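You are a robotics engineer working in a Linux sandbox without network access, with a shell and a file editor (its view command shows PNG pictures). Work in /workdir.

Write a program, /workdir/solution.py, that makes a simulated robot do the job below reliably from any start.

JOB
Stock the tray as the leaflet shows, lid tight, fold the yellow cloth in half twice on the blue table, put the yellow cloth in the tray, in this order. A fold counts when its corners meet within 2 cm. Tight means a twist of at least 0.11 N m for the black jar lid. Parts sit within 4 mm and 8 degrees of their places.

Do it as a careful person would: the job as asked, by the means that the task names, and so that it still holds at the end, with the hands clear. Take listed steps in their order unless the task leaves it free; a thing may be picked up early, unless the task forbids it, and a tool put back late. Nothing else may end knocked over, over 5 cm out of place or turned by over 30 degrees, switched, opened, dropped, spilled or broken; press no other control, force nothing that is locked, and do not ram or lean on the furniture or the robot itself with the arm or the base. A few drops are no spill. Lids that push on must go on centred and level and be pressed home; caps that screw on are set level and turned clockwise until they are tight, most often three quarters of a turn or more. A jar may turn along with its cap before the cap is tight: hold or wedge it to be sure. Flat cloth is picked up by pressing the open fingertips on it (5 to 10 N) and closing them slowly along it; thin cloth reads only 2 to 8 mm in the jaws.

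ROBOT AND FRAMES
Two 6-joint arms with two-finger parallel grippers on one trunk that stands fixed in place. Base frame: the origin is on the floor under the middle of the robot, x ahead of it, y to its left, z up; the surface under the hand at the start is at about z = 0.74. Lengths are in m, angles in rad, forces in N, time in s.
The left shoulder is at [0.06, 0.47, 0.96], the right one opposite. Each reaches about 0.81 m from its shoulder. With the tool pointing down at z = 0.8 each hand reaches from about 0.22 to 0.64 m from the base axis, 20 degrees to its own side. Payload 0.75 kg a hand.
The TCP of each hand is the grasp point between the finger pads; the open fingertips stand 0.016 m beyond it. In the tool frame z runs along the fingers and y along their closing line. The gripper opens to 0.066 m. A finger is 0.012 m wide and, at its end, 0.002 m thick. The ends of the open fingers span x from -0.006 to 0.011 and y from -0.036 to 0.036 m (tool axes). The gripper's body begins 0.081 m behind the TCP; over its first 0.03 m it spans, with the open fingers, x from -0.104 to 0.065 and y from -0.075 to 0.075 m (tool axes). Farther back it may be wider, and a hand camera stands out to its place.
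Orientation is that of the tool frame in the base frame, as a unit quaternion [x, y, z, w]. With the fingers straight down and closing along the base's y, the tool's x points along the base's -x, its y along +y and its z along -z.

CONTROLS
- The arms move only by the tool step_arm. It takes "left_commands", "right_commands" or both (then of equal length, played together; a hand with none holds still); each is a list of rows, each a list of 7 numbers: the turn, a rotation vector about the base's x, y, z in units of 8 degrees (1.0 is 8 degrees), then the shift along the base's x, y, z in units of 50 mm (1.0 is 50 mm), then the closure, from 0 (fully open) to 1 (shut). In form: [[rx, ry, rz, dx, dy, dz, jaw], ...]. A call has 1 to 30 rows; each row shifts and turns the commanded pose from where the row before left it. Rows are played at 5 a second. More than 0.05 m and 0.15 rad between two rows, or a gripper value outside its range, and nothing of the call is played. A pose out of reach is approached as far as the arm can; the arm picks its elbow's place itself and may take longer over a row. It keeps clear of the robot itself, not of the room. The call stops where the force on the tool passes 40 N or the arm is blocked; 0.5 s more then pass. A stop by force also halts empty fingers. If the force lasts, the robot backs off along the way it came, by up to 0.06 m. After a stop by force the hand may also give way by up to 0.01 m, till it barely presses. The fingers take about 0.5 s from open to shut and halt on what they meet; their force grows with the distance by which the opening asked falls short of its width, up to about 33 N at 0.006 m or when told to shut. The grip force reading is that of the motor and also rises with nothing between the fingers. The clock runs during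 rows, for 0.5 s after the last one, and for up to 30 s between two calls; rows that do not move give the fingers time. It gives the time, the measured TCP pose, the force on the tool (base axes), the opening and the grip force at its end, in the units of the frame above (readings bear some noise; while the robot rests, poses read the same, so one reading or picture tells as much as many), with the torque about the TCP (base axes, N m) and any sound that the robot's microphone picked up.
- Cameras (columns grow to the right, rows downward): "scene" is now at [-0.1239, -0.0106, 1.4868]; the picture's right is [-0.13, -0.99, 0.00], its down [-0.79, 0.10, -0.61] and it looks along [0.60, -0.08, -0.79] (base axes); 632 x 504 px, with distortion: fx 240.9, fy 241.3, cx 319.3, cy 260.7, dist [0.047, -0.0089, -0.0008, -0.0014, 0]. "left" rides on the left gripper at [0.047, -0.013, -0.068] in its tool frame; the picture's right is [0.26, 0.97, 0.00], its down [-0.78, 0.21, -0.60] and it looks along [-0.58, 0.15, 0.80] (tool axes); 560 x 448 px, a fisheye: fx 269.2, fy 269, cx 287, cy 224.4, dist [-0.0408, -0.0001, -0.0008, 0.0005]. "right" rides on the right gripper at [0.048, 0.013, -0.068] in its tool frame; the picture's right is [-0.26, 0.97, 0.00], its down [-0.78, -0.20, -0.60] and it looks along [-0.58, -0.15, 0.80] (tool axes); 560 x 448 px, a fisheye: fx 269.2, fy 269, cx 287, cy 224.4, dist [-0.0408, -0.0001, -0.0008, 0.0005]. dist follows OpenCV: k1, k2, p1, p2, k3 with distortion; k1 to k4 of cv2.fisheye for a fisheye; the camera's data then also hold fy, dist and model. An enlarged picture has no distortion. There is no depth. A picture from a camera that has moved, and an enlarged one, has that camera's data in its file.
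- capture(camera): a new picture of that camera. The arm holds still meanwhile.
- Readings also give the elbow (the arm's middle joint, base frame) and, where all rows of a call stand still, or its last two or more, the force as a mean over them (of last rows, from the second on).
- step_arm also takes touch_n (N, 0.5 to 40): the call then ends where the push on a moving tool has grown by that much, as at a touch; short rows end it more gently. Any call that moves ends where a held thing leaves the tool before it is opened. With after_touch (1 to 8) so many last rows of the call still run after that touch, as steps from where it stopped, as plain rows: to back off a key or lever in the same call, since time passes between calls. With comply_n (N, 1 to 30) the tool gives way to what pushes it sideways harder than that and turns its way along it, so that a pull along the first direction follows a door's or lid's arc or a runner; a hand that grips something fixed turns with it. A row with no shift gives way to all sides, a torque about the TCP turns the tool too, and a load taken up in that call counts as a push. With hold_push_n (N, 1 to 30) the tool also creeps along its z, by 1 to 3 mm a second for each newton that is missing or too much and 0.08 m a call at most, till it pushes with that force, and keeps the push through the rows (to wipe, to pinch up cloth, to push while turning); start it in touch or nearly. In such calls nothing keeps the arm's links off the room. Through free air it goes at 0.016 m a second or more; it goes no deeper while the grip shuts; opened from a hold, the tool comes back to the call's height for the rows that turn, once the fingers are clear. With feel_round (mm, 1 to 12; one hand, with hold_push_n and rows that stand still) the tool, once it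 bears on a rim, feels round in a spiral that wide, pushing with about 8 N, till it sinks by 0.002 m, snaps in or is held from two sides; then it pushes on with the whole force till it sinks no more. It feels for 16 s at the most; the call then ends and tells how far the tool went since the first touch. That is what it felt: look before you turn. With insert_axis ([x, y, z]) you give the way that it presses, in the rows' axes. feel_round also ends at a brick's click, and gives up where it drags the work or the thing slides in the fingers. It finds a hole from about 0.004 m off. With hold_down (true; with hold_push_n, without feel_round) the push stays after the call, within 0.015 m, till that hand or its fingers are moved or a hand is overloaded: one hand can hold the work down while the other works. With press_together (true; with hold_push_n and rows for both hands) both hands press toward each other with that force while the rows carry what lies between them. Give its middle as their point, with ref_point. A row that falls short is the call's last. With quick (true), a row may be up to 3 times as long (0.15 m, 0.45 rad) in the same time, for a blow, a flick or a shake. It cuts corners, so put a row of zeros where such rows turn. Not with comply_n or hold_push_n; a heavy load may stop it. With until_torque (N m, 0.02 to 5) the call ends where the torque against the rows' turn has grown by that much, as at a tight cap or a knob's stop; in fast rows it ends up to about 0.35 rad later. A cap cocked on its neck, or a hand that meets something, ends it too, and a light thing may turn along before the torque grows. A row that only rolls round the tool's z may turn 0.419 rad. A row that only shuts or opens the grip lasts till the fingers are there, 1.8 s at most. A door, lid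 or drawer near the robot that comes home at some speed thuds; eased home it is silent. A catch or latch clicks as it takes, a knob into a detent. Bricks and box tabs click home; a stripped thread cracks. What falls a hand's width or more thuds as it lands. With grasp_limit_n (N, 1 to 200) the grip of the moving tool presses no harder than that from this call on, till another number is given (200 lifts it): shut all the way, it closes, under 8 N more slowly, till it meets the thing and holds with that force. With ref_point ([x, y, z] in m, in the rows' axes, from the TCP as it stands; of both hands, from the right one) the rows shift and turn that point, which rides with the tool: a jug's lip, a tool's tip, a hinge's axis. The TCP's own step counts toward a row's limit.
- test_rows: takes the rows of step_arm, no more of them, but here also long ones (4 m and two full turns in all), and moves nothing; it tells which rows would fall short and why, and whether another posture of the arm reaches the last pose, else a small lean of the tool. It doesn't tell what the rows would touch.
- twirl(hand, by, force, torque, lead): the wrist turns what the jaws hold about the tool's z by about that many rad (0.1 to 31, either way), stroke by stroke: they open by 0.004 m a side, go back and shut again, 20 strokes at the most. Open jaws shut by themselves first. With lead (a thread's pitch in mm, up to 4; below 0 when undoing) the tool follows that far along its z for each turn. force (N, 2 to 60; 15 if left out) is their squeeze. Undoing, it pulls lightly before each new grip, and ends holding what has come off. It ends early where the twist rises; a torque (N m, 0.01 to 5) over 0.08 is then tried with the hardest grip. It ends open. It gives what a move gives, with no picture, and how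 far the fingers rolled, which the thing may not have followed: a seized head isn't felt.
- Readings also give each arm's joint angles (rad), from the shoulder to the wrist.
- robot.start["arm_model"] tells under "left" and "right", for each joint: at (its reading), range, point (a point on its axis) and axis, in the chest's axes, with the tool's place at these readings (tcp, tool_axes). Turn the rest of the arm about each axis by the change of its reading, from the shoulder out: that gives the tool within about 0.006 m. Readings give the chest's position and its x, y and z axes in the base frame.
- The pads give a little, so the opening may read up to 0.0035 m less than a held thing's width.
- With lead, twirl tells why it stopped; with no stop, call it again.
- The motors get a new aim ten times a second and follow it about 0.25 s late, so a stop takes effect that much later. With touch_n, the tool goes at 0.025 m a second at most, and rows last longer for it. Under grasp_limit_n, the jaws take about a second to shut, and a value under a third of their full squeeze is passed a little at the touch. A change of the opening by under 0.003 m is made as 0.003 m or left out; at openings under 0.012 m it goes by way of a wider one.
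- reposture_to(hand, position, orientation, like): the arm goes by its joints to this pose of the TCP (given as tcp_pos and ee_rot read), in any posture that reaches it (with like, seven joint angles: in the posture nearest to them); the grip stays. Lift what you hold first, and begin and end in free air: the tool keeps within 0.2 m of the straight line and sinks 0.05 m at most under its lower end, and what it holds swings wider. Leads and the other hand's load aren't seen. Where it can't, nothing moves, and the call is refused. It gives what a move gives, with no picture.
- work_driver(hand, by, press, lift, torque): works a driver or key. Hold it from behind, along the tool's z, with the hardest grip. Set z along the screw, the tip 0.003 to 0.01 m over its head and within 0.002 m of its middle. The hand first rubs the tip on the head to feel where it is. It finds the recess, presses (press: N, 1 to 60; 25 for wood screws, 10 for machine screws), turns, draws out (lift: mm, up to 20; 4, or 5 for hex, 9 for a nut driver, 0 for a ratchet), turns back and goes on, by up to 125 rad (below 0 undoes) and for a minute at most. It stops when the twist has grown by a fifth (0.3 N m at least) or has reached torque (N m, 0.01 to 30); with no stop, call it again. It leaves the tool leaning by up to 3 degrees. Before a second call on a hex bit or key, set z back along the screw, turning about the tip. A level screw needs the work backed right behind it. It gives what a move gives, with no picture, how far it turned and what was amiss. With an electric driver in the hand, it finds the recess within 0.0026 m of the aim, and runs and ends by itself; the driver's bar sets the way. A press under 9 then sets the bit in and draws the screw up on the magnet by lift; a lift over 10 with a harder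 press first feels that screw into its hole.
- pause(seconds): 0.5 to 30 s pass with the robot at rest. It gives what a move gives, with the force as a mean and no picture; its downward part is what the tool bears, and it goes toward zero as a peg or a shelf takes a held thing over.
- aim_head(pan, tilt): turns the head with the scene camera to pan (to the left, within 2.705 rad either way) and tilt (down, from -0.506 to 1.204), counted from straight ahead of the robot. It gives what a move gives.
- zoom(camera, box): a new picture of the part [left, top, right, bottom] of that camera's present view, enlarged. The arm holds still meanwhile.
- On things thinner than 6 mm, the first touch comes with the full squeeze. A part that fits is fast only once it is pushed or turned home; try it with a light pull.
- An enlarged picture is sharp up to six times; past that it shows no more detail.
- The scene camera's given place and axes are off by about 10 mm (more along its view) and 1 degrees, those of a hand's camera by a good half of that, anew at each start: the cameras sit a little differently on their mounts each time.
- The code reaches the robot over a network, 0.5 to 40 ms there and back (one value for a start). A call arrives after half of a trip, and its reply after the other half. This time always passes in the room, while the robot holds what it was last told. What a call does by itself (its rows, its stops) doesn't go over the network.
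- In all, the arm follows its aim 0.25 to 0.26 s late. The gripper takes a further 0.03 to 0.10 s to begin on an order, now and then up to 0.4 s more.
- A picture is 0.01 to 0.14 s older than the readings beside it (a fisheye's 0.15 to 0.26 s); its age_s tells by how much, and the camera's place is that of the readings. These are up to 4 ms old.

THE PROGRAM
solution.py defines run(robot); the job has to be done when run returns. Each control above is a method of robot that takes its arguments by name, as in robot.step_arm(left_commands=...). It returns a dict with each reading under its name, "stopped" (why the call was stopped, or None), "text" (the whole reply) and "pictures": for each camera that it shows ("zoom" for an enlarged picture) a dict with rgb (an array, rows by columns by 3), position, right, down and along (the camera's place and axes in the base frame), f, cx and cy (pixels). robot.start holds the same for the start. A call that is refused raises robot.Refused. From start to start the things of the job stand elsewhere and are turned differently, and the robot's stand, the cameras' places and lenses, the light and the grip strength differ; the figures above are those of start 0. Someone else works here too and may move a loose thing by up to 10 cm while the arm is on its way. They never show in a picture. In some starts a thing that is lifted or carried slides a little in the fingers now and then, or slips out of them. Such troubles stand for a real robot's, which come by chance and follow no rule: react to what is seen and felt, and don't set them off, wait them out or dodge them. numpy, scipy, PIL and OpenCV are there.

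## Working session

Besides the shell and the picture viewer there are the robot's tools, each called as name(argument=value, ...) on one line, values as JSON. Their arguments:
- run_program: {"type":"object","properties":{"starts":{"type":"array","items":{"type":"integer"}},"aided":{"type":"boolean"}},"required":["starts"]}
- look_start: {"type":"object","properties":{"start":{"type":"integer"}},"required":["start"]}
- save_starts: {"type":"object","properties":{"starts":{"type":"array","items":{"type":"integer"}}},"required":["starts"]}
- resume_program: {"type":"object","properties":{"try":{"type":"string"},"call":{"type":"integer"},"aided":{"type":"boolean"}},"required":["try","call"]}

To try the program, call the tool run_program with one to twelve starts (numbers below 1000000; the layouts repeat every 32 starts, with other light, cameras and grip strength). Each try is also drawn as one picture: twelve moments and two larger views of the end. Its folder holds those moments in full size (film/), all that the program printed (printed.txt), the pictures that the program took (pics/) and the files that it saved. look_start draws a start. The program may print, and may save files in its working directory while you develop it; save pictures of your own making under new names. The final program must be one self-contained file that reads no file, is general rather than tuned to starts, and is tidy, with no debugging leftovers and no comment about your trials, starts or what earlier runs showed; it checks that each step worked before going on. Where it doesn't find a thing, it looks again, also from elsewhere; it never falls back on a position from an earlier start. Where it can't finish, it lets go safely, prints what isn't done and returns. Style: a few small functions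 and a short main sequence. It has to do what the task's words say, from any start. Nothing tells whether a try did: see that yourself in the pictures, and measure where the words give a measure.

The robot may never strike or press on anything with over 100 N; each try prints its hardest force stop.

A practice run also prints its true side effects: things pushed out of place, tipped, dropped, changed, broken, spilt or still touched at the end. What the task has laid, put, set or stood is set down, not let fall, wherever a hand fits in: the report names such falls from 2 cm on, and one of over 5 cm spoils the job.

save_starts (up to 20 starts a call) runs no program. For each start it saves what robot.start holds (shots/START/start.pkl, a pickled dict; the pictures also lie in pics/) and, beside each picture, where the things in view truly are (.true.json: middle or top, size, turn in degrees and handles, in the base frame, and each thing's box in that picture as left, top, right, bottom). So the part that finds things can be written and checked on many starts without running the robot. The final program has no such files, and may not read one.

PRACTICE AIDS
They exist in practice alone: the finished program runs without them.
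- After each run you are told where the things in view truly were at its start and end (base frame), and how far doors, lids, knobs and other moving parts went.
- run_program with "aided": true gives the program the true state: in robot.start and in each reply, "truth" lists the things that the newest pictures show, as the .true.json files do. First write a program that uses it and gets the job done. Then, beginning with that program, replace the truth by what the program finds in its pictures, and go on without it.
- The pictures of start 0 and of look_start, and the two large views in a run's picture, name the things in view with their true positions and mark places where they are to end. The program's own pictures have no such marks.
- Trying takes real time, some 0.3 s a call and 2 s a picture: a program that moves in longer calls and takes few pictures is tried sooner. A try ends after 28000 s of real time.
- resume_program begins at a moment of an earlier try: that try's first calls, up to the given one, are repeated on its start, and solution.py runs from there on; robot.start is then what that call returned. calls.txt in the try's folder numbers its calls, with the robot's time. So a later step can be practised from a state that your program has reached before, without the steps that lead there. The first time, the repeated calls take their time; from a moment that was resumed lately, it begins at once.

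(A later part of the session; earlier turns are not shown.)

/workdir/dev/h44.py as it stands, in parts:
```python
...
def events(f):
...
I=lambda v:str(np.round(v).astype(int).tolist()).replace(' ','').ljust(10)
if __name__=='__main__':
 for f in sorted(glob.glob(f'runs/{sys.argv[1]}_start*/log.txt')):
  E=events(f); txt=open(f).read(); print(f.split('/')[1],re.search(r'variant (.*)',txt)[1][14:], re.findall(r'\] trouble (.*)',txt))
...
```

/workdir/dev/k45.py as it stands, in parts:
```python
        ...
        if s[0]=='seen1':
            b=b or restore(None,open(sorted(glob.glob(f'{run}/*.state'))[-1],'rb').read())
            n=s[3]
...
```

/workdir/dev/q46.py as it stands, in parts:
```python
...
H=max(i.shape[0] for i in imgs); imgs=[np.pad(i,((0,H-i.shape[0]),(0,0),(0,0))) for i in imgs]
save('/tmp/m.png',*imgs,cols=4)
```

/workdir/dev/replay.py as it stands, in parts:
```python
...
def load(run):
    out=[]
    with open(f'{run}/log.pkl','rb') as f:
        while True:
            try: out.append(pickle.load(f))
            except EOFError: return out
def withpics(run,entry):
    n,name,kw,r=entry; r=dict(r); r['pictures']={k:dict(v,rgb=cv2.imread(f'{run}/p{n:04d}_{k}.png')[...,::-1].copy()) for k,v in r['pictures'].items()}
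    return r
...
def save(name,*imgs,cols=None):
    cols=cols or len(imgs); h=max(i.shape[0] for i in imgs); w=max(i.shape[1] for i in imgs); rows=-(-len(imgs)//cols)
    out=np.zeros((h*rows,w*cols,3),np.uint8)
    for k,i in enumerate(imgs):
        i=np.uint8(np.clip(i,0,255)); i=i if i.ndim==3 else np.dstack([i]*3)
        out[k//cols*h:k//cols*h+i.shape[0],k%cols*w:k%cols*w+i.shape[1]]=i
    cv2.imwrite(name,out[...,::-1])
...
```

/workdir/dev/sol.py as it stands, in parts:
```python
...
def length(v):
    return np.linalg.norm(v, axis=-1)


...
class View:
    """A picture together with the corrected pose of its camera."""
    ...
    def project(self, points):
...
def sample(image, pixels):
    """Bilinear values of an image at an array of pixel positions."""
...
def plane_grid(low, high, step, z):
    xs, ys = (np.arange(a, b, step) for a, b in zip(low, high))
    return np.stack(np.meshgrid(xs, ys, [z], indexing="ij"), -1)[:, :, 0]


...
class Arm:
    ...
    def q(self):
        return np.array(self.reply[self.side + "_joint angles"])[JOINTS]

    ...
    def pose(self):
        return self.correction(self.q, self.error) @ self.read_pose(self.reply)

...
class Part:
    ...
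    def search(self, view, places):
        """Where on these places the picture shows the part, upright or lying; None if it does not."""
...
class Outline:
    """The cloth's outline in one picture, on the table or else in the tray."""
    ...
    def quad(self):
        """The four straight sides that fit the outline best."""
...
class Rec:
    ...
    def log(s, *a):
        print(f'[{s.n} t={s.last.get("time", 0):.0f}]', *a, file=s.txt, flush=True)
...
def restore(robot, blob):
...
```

```bash
cd /workdir; cat > dev/e47.py <<'E'
from replay import *
from h44 import events
import itertools,pickle
imgs=[];D=[]
for run in sorted(glob.glob('runs/04[567]_start*')):
    E=events(run+'/log.txt'); L=None
    for i,s in enumerate(E):
        if s[0]=='seen4' and E[i-1][0]=='risen':
            L=L or {e[0]:e for e in load(run)}
            st=sorted(glob.glob(f'{run}/*.state'))
            if not st: print('no state',run); continue
            b=restore(None,open(st[-1],'rb').read())
            def view(n):
                while 'zoom' not in L[n][3].get('pictures',{}): n-=1
                return View(withpics(run,L[n])['pictures']['zoom'],b.correction)
            v=view(s[3]); c=s[1]/1000; o=Outline(b,v,c.mean(0)+(0.08,-0.08,0),0.3,4); q=o.quad()
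            w3=max(length(c[a]-c[d]) for a,d in itertools.combinations(range(4),2))*1000; w2=max(length((c[a]-c[d])[:2]) for a,d in itertools.combinations(range(4),2))*1000
            f=E[i-3]; so=Outline(b,view(f[3]),f[1].mean(0)/1000-(0,0.08,0),0.3,2).quad()
            D.append(dict(run=run,c=c,sides=q.sides,flaws=q.flaws,share=o.share,w3=w3,w2=w2,pts=o.points,pose=q.pose,corners=q.corners,strip=so,risen=E[i-1],flat=f))
            R=0.11; mid=q.pose[:3,3]; g=plane_grid(mid[:2]-R,mid[:2]+R,R/130,0.746)[::-1,::-1]; img=np.uint8(sample(v.rgb,v.project(g))).copy()
            for p in c:
                u=v.eye+(p-v.eye)*(0.746-v.eye[2])/(p[2]-v.eye[2]); cv2.circle(img,tuple(int(round(u)) for u in (130-(u-mid)*130/R)[1::-1]),2,(255,0,0),-1)
            cv2.putText(img,f'{run[6:8]}/{run[14:]} {w3:.0f}',(70,120),0,0.6,(0,0,0),2,cv2.LINE_AA); imgs.append((w3,img[:260,:260]))
pickle.dump([{k:(tuple(v) if k=='strip' else v) for k,v in d.items()} for d in D],open('/tmp/D.pkl','wb'))
for d in sorted(D,key=lambda d:d['w3']): print(d['run'][5:].ljust(13),f"{d['w3']:.0f}/{d['w2']:.0f}".ljust(8),np.round(d['sides']*1000).astype(int),np.round(d['flaws']*1000).astype(int),round(d['share'],3),'strip',np.round(d['strip'].sides*1000).astype(int),np.round(d['strip'].flaws*1000).astype(int),[round(a[2]*1000,1) for a in d['risen'][2]])
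save('/tmp/m.png',*[i for _,i in sorted(imgs,key=lambda a:a[0])][:18],cols=6)
E
python3 dev/e47.py
```

```text
no state runs/046_start28
no state runs/046_start30
047_start133  18/17    [156 173 157 165] [ 1  2 10  0] 0.257 strip [160 321 157 317] [5 3 4 3] [2.9, 6.8]
045_start194  18/15    [155 165 167 162] [ 1  5 11  5] 0.254 strip [160 321 157 321] [1 4 3 1] [3.4, 3.2]
047_start29   22/21    [152 174 173 161] [ 3 10 12  0] 0.261 strip [156 312 157 314] [2 2 2 1] [3.0, 8.0]
045_start194  22/22    [152 176 165 161] [ 2 14  7  7] 0.257 strip [160 320 155 314] [6 9 5 1] [2.5, 1.9]
045_start87   22/20    [151 168 160 159] [3 6 4 1] 0.246 strip [154 312 157 310] [7 7 3 4] [2.9, 2.7]
045_start82   23/16    [153 165 163 165] [ 1 10  9  0] 0.253 strip [159 329 158 314] [2 6 2 1] [2.1, 3.4]
045_start196  24/22    [153 168 168 160] [1 7 6 2] 0.255 strip [157 318 159 315] [4 6 4 0] [3.0, 2.9]
047_start118  25/25    [156 172 177 177] [ 3  2 23  1] 0.276 strip [160 328 155 319] [4 5 3 0] [2.4, 3.6]
047_start196  26/26    [156 167 159 159] [3 7 2 2] 0.25 strip [159 320 158 322] [3 4 3 2] [3.2, 3.7]
047_start27   28/26    [153 178 174 164] [ 3 15 15  2] 0.265 strip [157 308 153 313] [1 6 2 4] [3.1, 3.5]
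045_start30   28/21    [157 169 174 159] [ 3 12 14  6] 0.26 strip [153 319 159 321] [1 4 4 7] [4.3, 1.9]
047_start194  30/30    [156 181 161 161] [ 2 17  1  2] 0.26 strip [159 329 158 316] [ 3 17  1  1] [2.7, 2.9]
047_start28   36/36    [153 180 182 161] [ 0 25  7  1] 0.27 strip [160 322 156 314] [5 3 0 2] [3.0, 3.8]
045_start27   42/42    [156 176 172 159] [ 4 20  5  1] 0.263 strip [160 321 152 316] [6 7 4 2] [2.7, 3.1]
047_start202  49/49    [155 177 189 162] [ 6 29 10  2] 0.275 strip [156 320 162 314] [4 5 2 1] [3.6, 3.0]
045_start27   57/57    [153 175 173 163] [ 5 21  5  3] 0.264 strip [161 329 149 316] [19  6  3  1] [2.0, 2.3]
045_start82   57/57    [150 193 177 167] [11 30 12  1] 0.277 strip [157 332 157 314] [14  6  4  3] [2.1, 3.4]
045_start28   60/59    [159 189 158 155] [ 5 16  0 11] 0.256 strip [161 327 154 316] [1 3 6 3] [2.3, 2.2]
045_start87   75/74    [153 199 175 170] [ 3 36  5  3] 0.286 strip [159 318 157 315] [4 4 0 1] [1.9, 2.9]
047_start30   76/75    [152 202 181 159] [ 8 17 17  2] 0.284 strip [159 320 157 312] [2 4 1 2] [7.0, 2.9]
047_start82   89/88    [149 162 185 184] [ 1  8 29  0] 0.279 strip [159 322 157 314] [4 7 3 2] [7.3, 3.1]
045_start29   93/93    [154 227 190 160] [ 2 69  4  2] 0.287 strip [156 316 157 320] [3 2 3 1] [2.3, 3.2]
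047_start87   224/224  [157 154 232 223] [ 5  4 25  5] 0.321 strip [159 328 158 313] [2 9 3 1] [7.0, 7.0]
```

View /tmp/m.png

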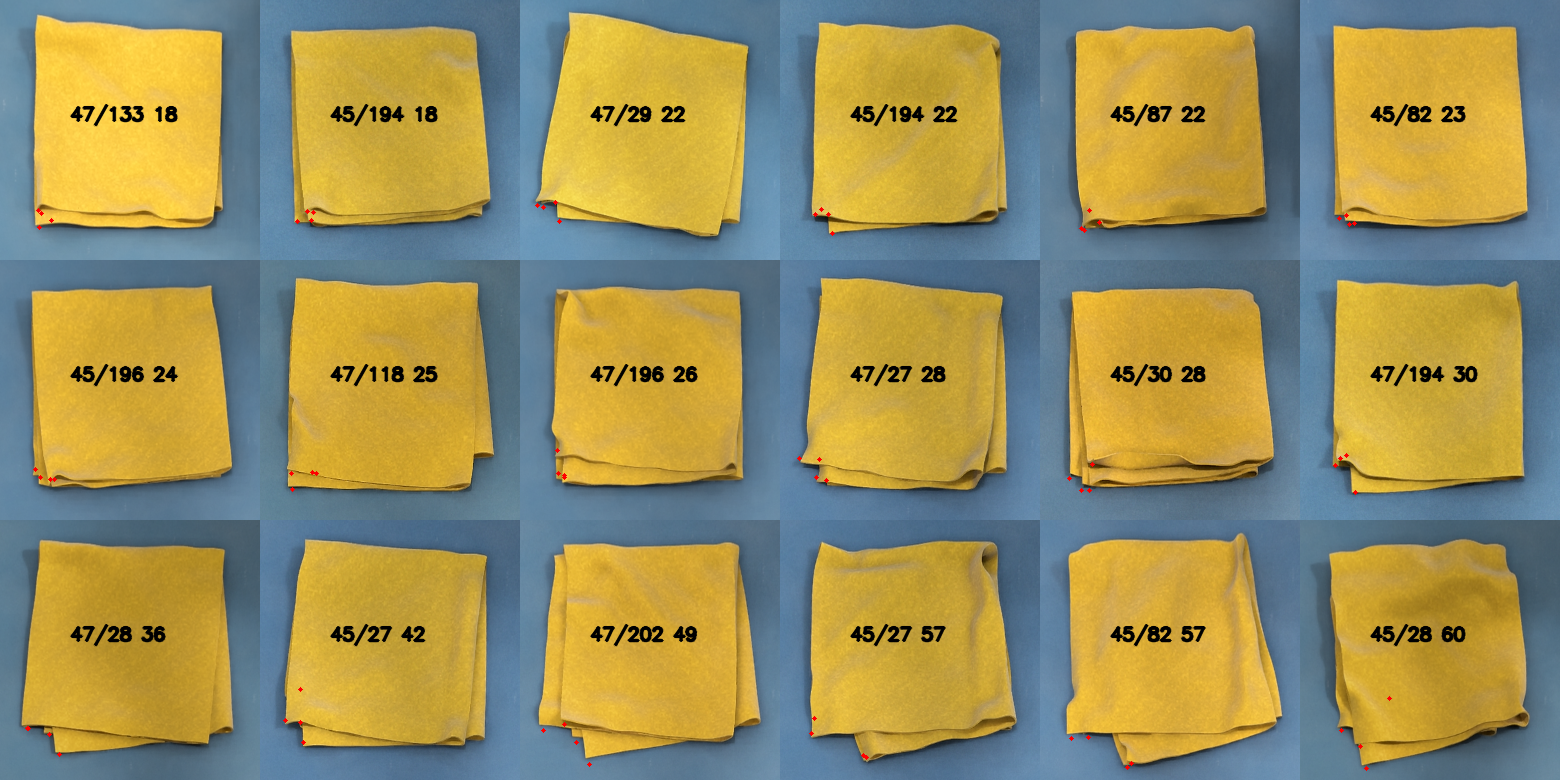

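```bash
cd /workdir; cat > dev/g47.py <<'E'
from h44 import *
R=[]
for f in sorted(glob.glob('runs/04[567]_start*/log.txt')):
    E=events(f)
    for i,e in enumerate(E):
        if e[0]=='seen4' and E[i-1][0]=='risen':
            flat,down,risen=E[i-3:i]; c=flat[1]; o=np.argsort(c[:,0]); near,far=o[:2],o[2:]; near,far=near[np.argsort(c[near,2])],far[np.argsort(c[far,2])]
            def pred(s):
                t=np.array([a[1] for a in s[2]])[:,:2]*1000; v=(t[0]-t[1])/np.linalg.norm(t[0]-t[1]); u=np.array([v[1],-v[0]]); p=s[1][:,:2]-t[0]
                return np.array([(p[near]@u).mean()+(p[far]@u).mean(),(p[near]@v).mean()-(p[far]@v).mean()])
            out=(e[1][near].mean(0)-e[1][far].mean(0))[:2]; w=[round(a[2]*1000,1) for a in risen[2]]
            io=(e[1][[near[1],far[1]]].mean(0)-e[1][[near[0],far[0]]].mean(0))[:2]
            bear=[l for l in open(f) if '] bear' in l and down[3]-22<int(l[1:].split()[0])<=down[3]][-2:]
            miss=[float(re.search(r'\[\s*(-?[0-9.]+)',l[l.index('bear'):])[1]) for l in bear]
            good=np.abs(io).max()<22
            print(f.split('/')[1].ljust(13),'down',I(pred(down)),'risen',I(pred(risen)),'out',I(out),'outer-inner',I(io),'miss',miss,w,'' if good else 'LOST')
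            if good: R.append(np.r_[pred(down),pred(risen),out,io,miss])
R=np.array(R); print(R.mean(0).round(1),R.std(0).round(1))
for name,cols in (('down',[0,1]),('risen',[2,3]),('miss',[8,9])):
    A=np.c_[R[:,cols],np.ones(len(R))]; x=np.linalg.lstsq(A,R[:,4:6],rcond=None)[0]; print(name,x.T.round(2).tolist(),(R[:,4:6]-A@x).std(0).round(1))
E
python3 dev/g47.py
```

```text
045_start194  down [0,3]      risen [7,0]      out [-4,-4]    outer-inner [2,8]      miss [0.8, 0.5] [3.4, 3.2] 
045_start194  down [-1,-7]    risen [15,13]    out [3,4]      outer-inner [7,10]     miss [2.0, 1.6] [2.5, 1.9] 
045_start196  down [0,-9]     risen [-2,-14]   out [-9,-13]   outer-inner [5,4]      miss [3.0, 0.5] [3.0, 2.9] 
045_start27   down [19,-8]    risen [32,10]    out [20,7]     outer-inner [22,-5]    miss [-0.4, 0.9] [2.7, 3.1] 
045_start27   down [-4,9]     risen [-9,10]    out [-8,0]     outer-inner [27,44]    miss [2.0, 1.9] [2.0, 2.3] LOST
045_start28   down [-6,1]     risen [-15,-16]  out [-35,2]    outer-inner [21,-18]   miss [1.2, 2.0] [2.3, 2.2] 
045_start29   down [-2,9]     risen [-2,-2]    out [0,-7]     outer-inner [52,70]    miss [0.2, 3.0] [2.3, 3.2] LOST
045_start30   down [-1,4]     risen [-6,-17]   out [0,-14]    outer-inner [12,3]     miss [0.3, 2.1] [4.3, 1.9] 
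045_start82   down [-17,-8]   risen [-8,-6]    out [-6,-2]    outer-inner [6,8]      miss [3.0, 0.4] [2.1, 3.4] 
045_start82   down [1,14]     risen [10,22]    out [1,6]      outer-inner [2,-8]     miss [1.3, 2.5] [2.1, 3.4] 
045_start87   down [-17,-6]   risen [-13,4]    out [-2,16]    outer-inner [30,53]    miss [2.9, 0.6] [1.9, 2.9] LOST
045_start87   down [-14,-3]   risen [-24,-13]  out [-9,-4]    outer-inner [8,6]      miss [3.3, 2.2] [2.9, 2.7] 
046_start28   down [-9,-9]    risen [0,-7]     out [-3,-13]   outer-inner [11,7]     miss [3.0, 0.2] [3.4, 3.2] 
046_start30   down [-19,-2]   risen [-15,0]    out [-13,8]    outer-inner [19,7]     miss [1.8, 1.2] [3.6, 3.2] 
047_start118  down [7,35]     risen [3,31]     out [-8,19]    outer-inner [-7,1]     miss [2.5, 2.6] [2.4, 3.6] 
047_start133  down [0,20]     risen [5,11]     out [-4,4]     outer-inner [12,5]     miss [4.6, 0.5] [2.9, 6.8] 
047_start194  down [-6,1]     risen [-13,-11]  out [-18,-6]   outer-inner [8,10]     miss [4.9, 1.0] [2.7, 2.9] 
047_start196  down [18,17]    risen [16,-4]    out [6,0]      outer-inner [14,6]     miss [0.9, 0.1] [3.2, 3.7] 
047_start202  down [-1,24]    risen [11,28]    out [18,24]    outer-inner [-11,-16]  miss [2.0, 1.9] [3.6, 3.0] 
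047_start27   down [8,23]     risen [8,15]     out [-1,12]    outer-inner [15,10]    miss [2.4, 1.6] [3.1, 3.5] 
047_start28   down [-2,15]    risen [19,32]    out [14,23]    outer-inner [8,5]      miss [1.4, 0.9] [3.0, 3.8] 
047_start29   down [-1,29]    risen [5,15]     out [4,14]     outer-inner [6,4]      miss [1.1, 3.7] [3.0, 8.0] 
047_start30   down [5,34]     risen [13,28]    out [8,26]     outer-inner [34,36]    miss [0.7, 2.6] [7.0, 2.9] LOST
047_start82   down [6,17]     risen [7,8]      out [6,5]      outer-inner [-6,-1]    miss [0.5, 0.1] [7.3, 3.1] 
047_start87   down [8,17]     risen [4,12]     out [2,-12]    outer-inner [-14,-40]  miss [1.5, 1.8] [7.0, 7.0] LOST
[-0.8  7.8  2.8  4.8 -1.8  3.5  7.6  2.2  2.   1.3] [ 9.4 13.6 13.2 15.5 12.2 10.9  8.6  7.9  1.3  1. ]
down [[0.64, 0.05, -1.78], [-0.08, 0.58, -1.11]] [10.5  7.8]
risen [[0.68, 0.1, -4.22], [-0.18, 0.71, 0.55]] [7.1 4.9]
miss [[-4.04, -1.72, 8.43], [-1.14, 4.11, 0.31]] [11. 10.]
```

```bash
cd /workdir; cat > dev/s47.py <<'E'
import sys,glob,re,cv2,numpy as np
rows=[]
for s in sys.argv[2:]:
    run=f'runs/{sys.argv[1]}_start{s}'; txt=open(run+'/log.txt').read()
    m=re.search(r'\[(\d+) t=\d+\] state seen4',txt); n0=int(m[1]) if m else 250
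    ims=[]
    for n,t in re.findall(r'\[(\d+) t=(\d+)\] snap spread',txt):
        if int(n)>n0:
            im=cv2.resize(cv2.imread(f'{run}/{int(n):04d}_snap.png'),(228,182),interpolation=cv2.INTER_AREA); cv2.putText(im,f'{s} t{t}',(3,176),0,0.55,(0,255,255),2); ims.append(im)
    ims=ims[:7]; rows.append(np.hstack(ims+[np.zeros((182,228,3),np.uint8)]*(7-len(ims))))
cv2.imwrite('/tmp/m.png',np.vstack(rows))
E
python3 dev/s47.py 047 194 202 28 30 118 82 87 27; grep -n "stopped\|trouble" runs/047_start202/log.txt runs/047_start28/log.txt | cut -c1-260 | head -20; grep -A1 -h "state risen" runs/047_start*/log.txt >/dev/null; for f in runs/04[567]_start*/log.txt; do grep -h "\] quad 2" $f | head -1 | cut -d' ' -f4- | sed 's/\[0\..*//' | sed "s|^|$f |"; done | sed 's/runs.//; s/.log.txt//'
```

```text
runs/047_start202/log.txt:296:[298 t=501] move right [ 0.5382 -0.0378  0.8168] [10.   3.9 14.   2.6 -1.7 -1.1] [9.1 8.7 2.3] 0.0298 stopped in row 2 (right hand): the force on the tool passed its limit at 40 N (the readings are from after the stop) (hand on th
runs/047_start202/log.txt:307:[311 t=516] move right [ 0.5537 -0.0254  0.8141] [ 0.2 10.1 14.1  1.5 -1.2  0.6] [2.5 1.4 3.1] 0.03 stopped in row 2 (right hand): the force on the tool passed its limit at 40 N (the readings are from after the stop) (hand on the 
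runs/047_start202/log.txt:320:[326 t=532] move right [ 0.5523 -0.0198  0.7964] [  0.1 -20.  -34.8  -3.6   1.9  -0.1] [-9.1 -9.2  1.2] 0.03 stopped in row 2 (right hand): the force on the tool passed its limit at 40 N (the readings are from after the stop); the
runs/047_start202/log.txt:328:[334 t=545] move2 left [0.2186 0.0882 1.0447] [161.4  73.9 -14.1   3.1   8.2  25.2] [ 2.7 -1.7  1.9] 0.0021 stopped in row 18 (right hand): the held thing left the tool; the commanded pose is now the measured one
runs/047_start202/log.txt:329:[334 t=545] move2 right [ 0.2216 -0.0681  1.0435] [128.6   2.4   1.3  -0.1  -0.6   7.4] [1.5 0.7 1. ] 0.0 stopped in row 18 (right hand): the held thing left the tool; the commanded pose is now the measured one
runs/047_start202/log.txt:330:[334 t=545] trouble Trouble('the cloth could not be carried') ead(bench))
runs/047_start28/log.txt:372:[372 t=639] move right [ 0.3853 -0.1294  0.8009] [  3.4 -13.2 -13.9  -1.7   1.   -0.5] [ 3.2  2.  -5.4] 0.0298 stopped in row 3 (right hand): the force on the tool passed its limit at 40 N (the readings are from after the stop); th
runs/047_start28/log.txt:378:[379 t=648] move2 right [ 0.3979 -0.1092  0.8989] [  4.9 -23.3 -91.1  -4.8   2.4  -2.5] [ 5.   4.9 -0.8] 0.03 stopped in row 9 (right hand): the force on the tool passed its limit at 40 N (the readings are from after the stop) (han
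045_start194 2 [314. 164. 320. 161.] [ 1. 10.  5.  1.] 
045_start196 2 [309. 163. 318. 163.] [ 1.  7. 11.  1.] 
045_start200 2 [310. 160. 322. 156.] [2. 8. 6. 0.] 
045_start27 2 [313. 160. 324. 163.] [ 2.  3. 12.  4.] 
045_start28 2 [314. 161. 319. 159.] [1. 5. 4. 2.] 
045_start29 2 [311. 163. 317. 157.] [1. 3. 7. 1.] 
045_start30 2 [315. 159. 317. 161.] [7. 3. 5. 1.] 
045_start82 2 [315. 159. 317. 162.] [1. 8. 8. 0.] 
045_start87 2 [316. 162. 317. 159.] [1. 5. 4. 1.] 
046_start28 2 [314. 158. 317. 163.] 
046_start30 2 [316. 159. 319. 160.] 
047_start118 2 [308. 166. 322. 152.] [3. 8. 7. 0.] 
047_start133 2 [314. 163. 319. 158.] [2. 6. 3. 1.] 
047_start194 2 [314. 163. 324. 168.] [ 1.  9. 18.  0.] 
047_start196 2 [317. 166. 317. 156.] [1. 5. 3. 0.] 
047_start202 2 [309. 155. 322. 174.] [ 3.  5. 11.  1.] 
047_start27 2 [314. 162. 321. 159.] [1. 5. 9. 3.] 
047_start28 2 [317. 159. 319. 160.] 
047_start29 2 [314. 159. 318. 161.] 
047_start30 2 [314. 161. 319. 161.] [1. 5. 5. 1.] 
047_start82 2 [313. 159. 318. 158.] [2. 6. 7. 1.] 
047_start87 2 [312. 157. 321. 163.] 
```

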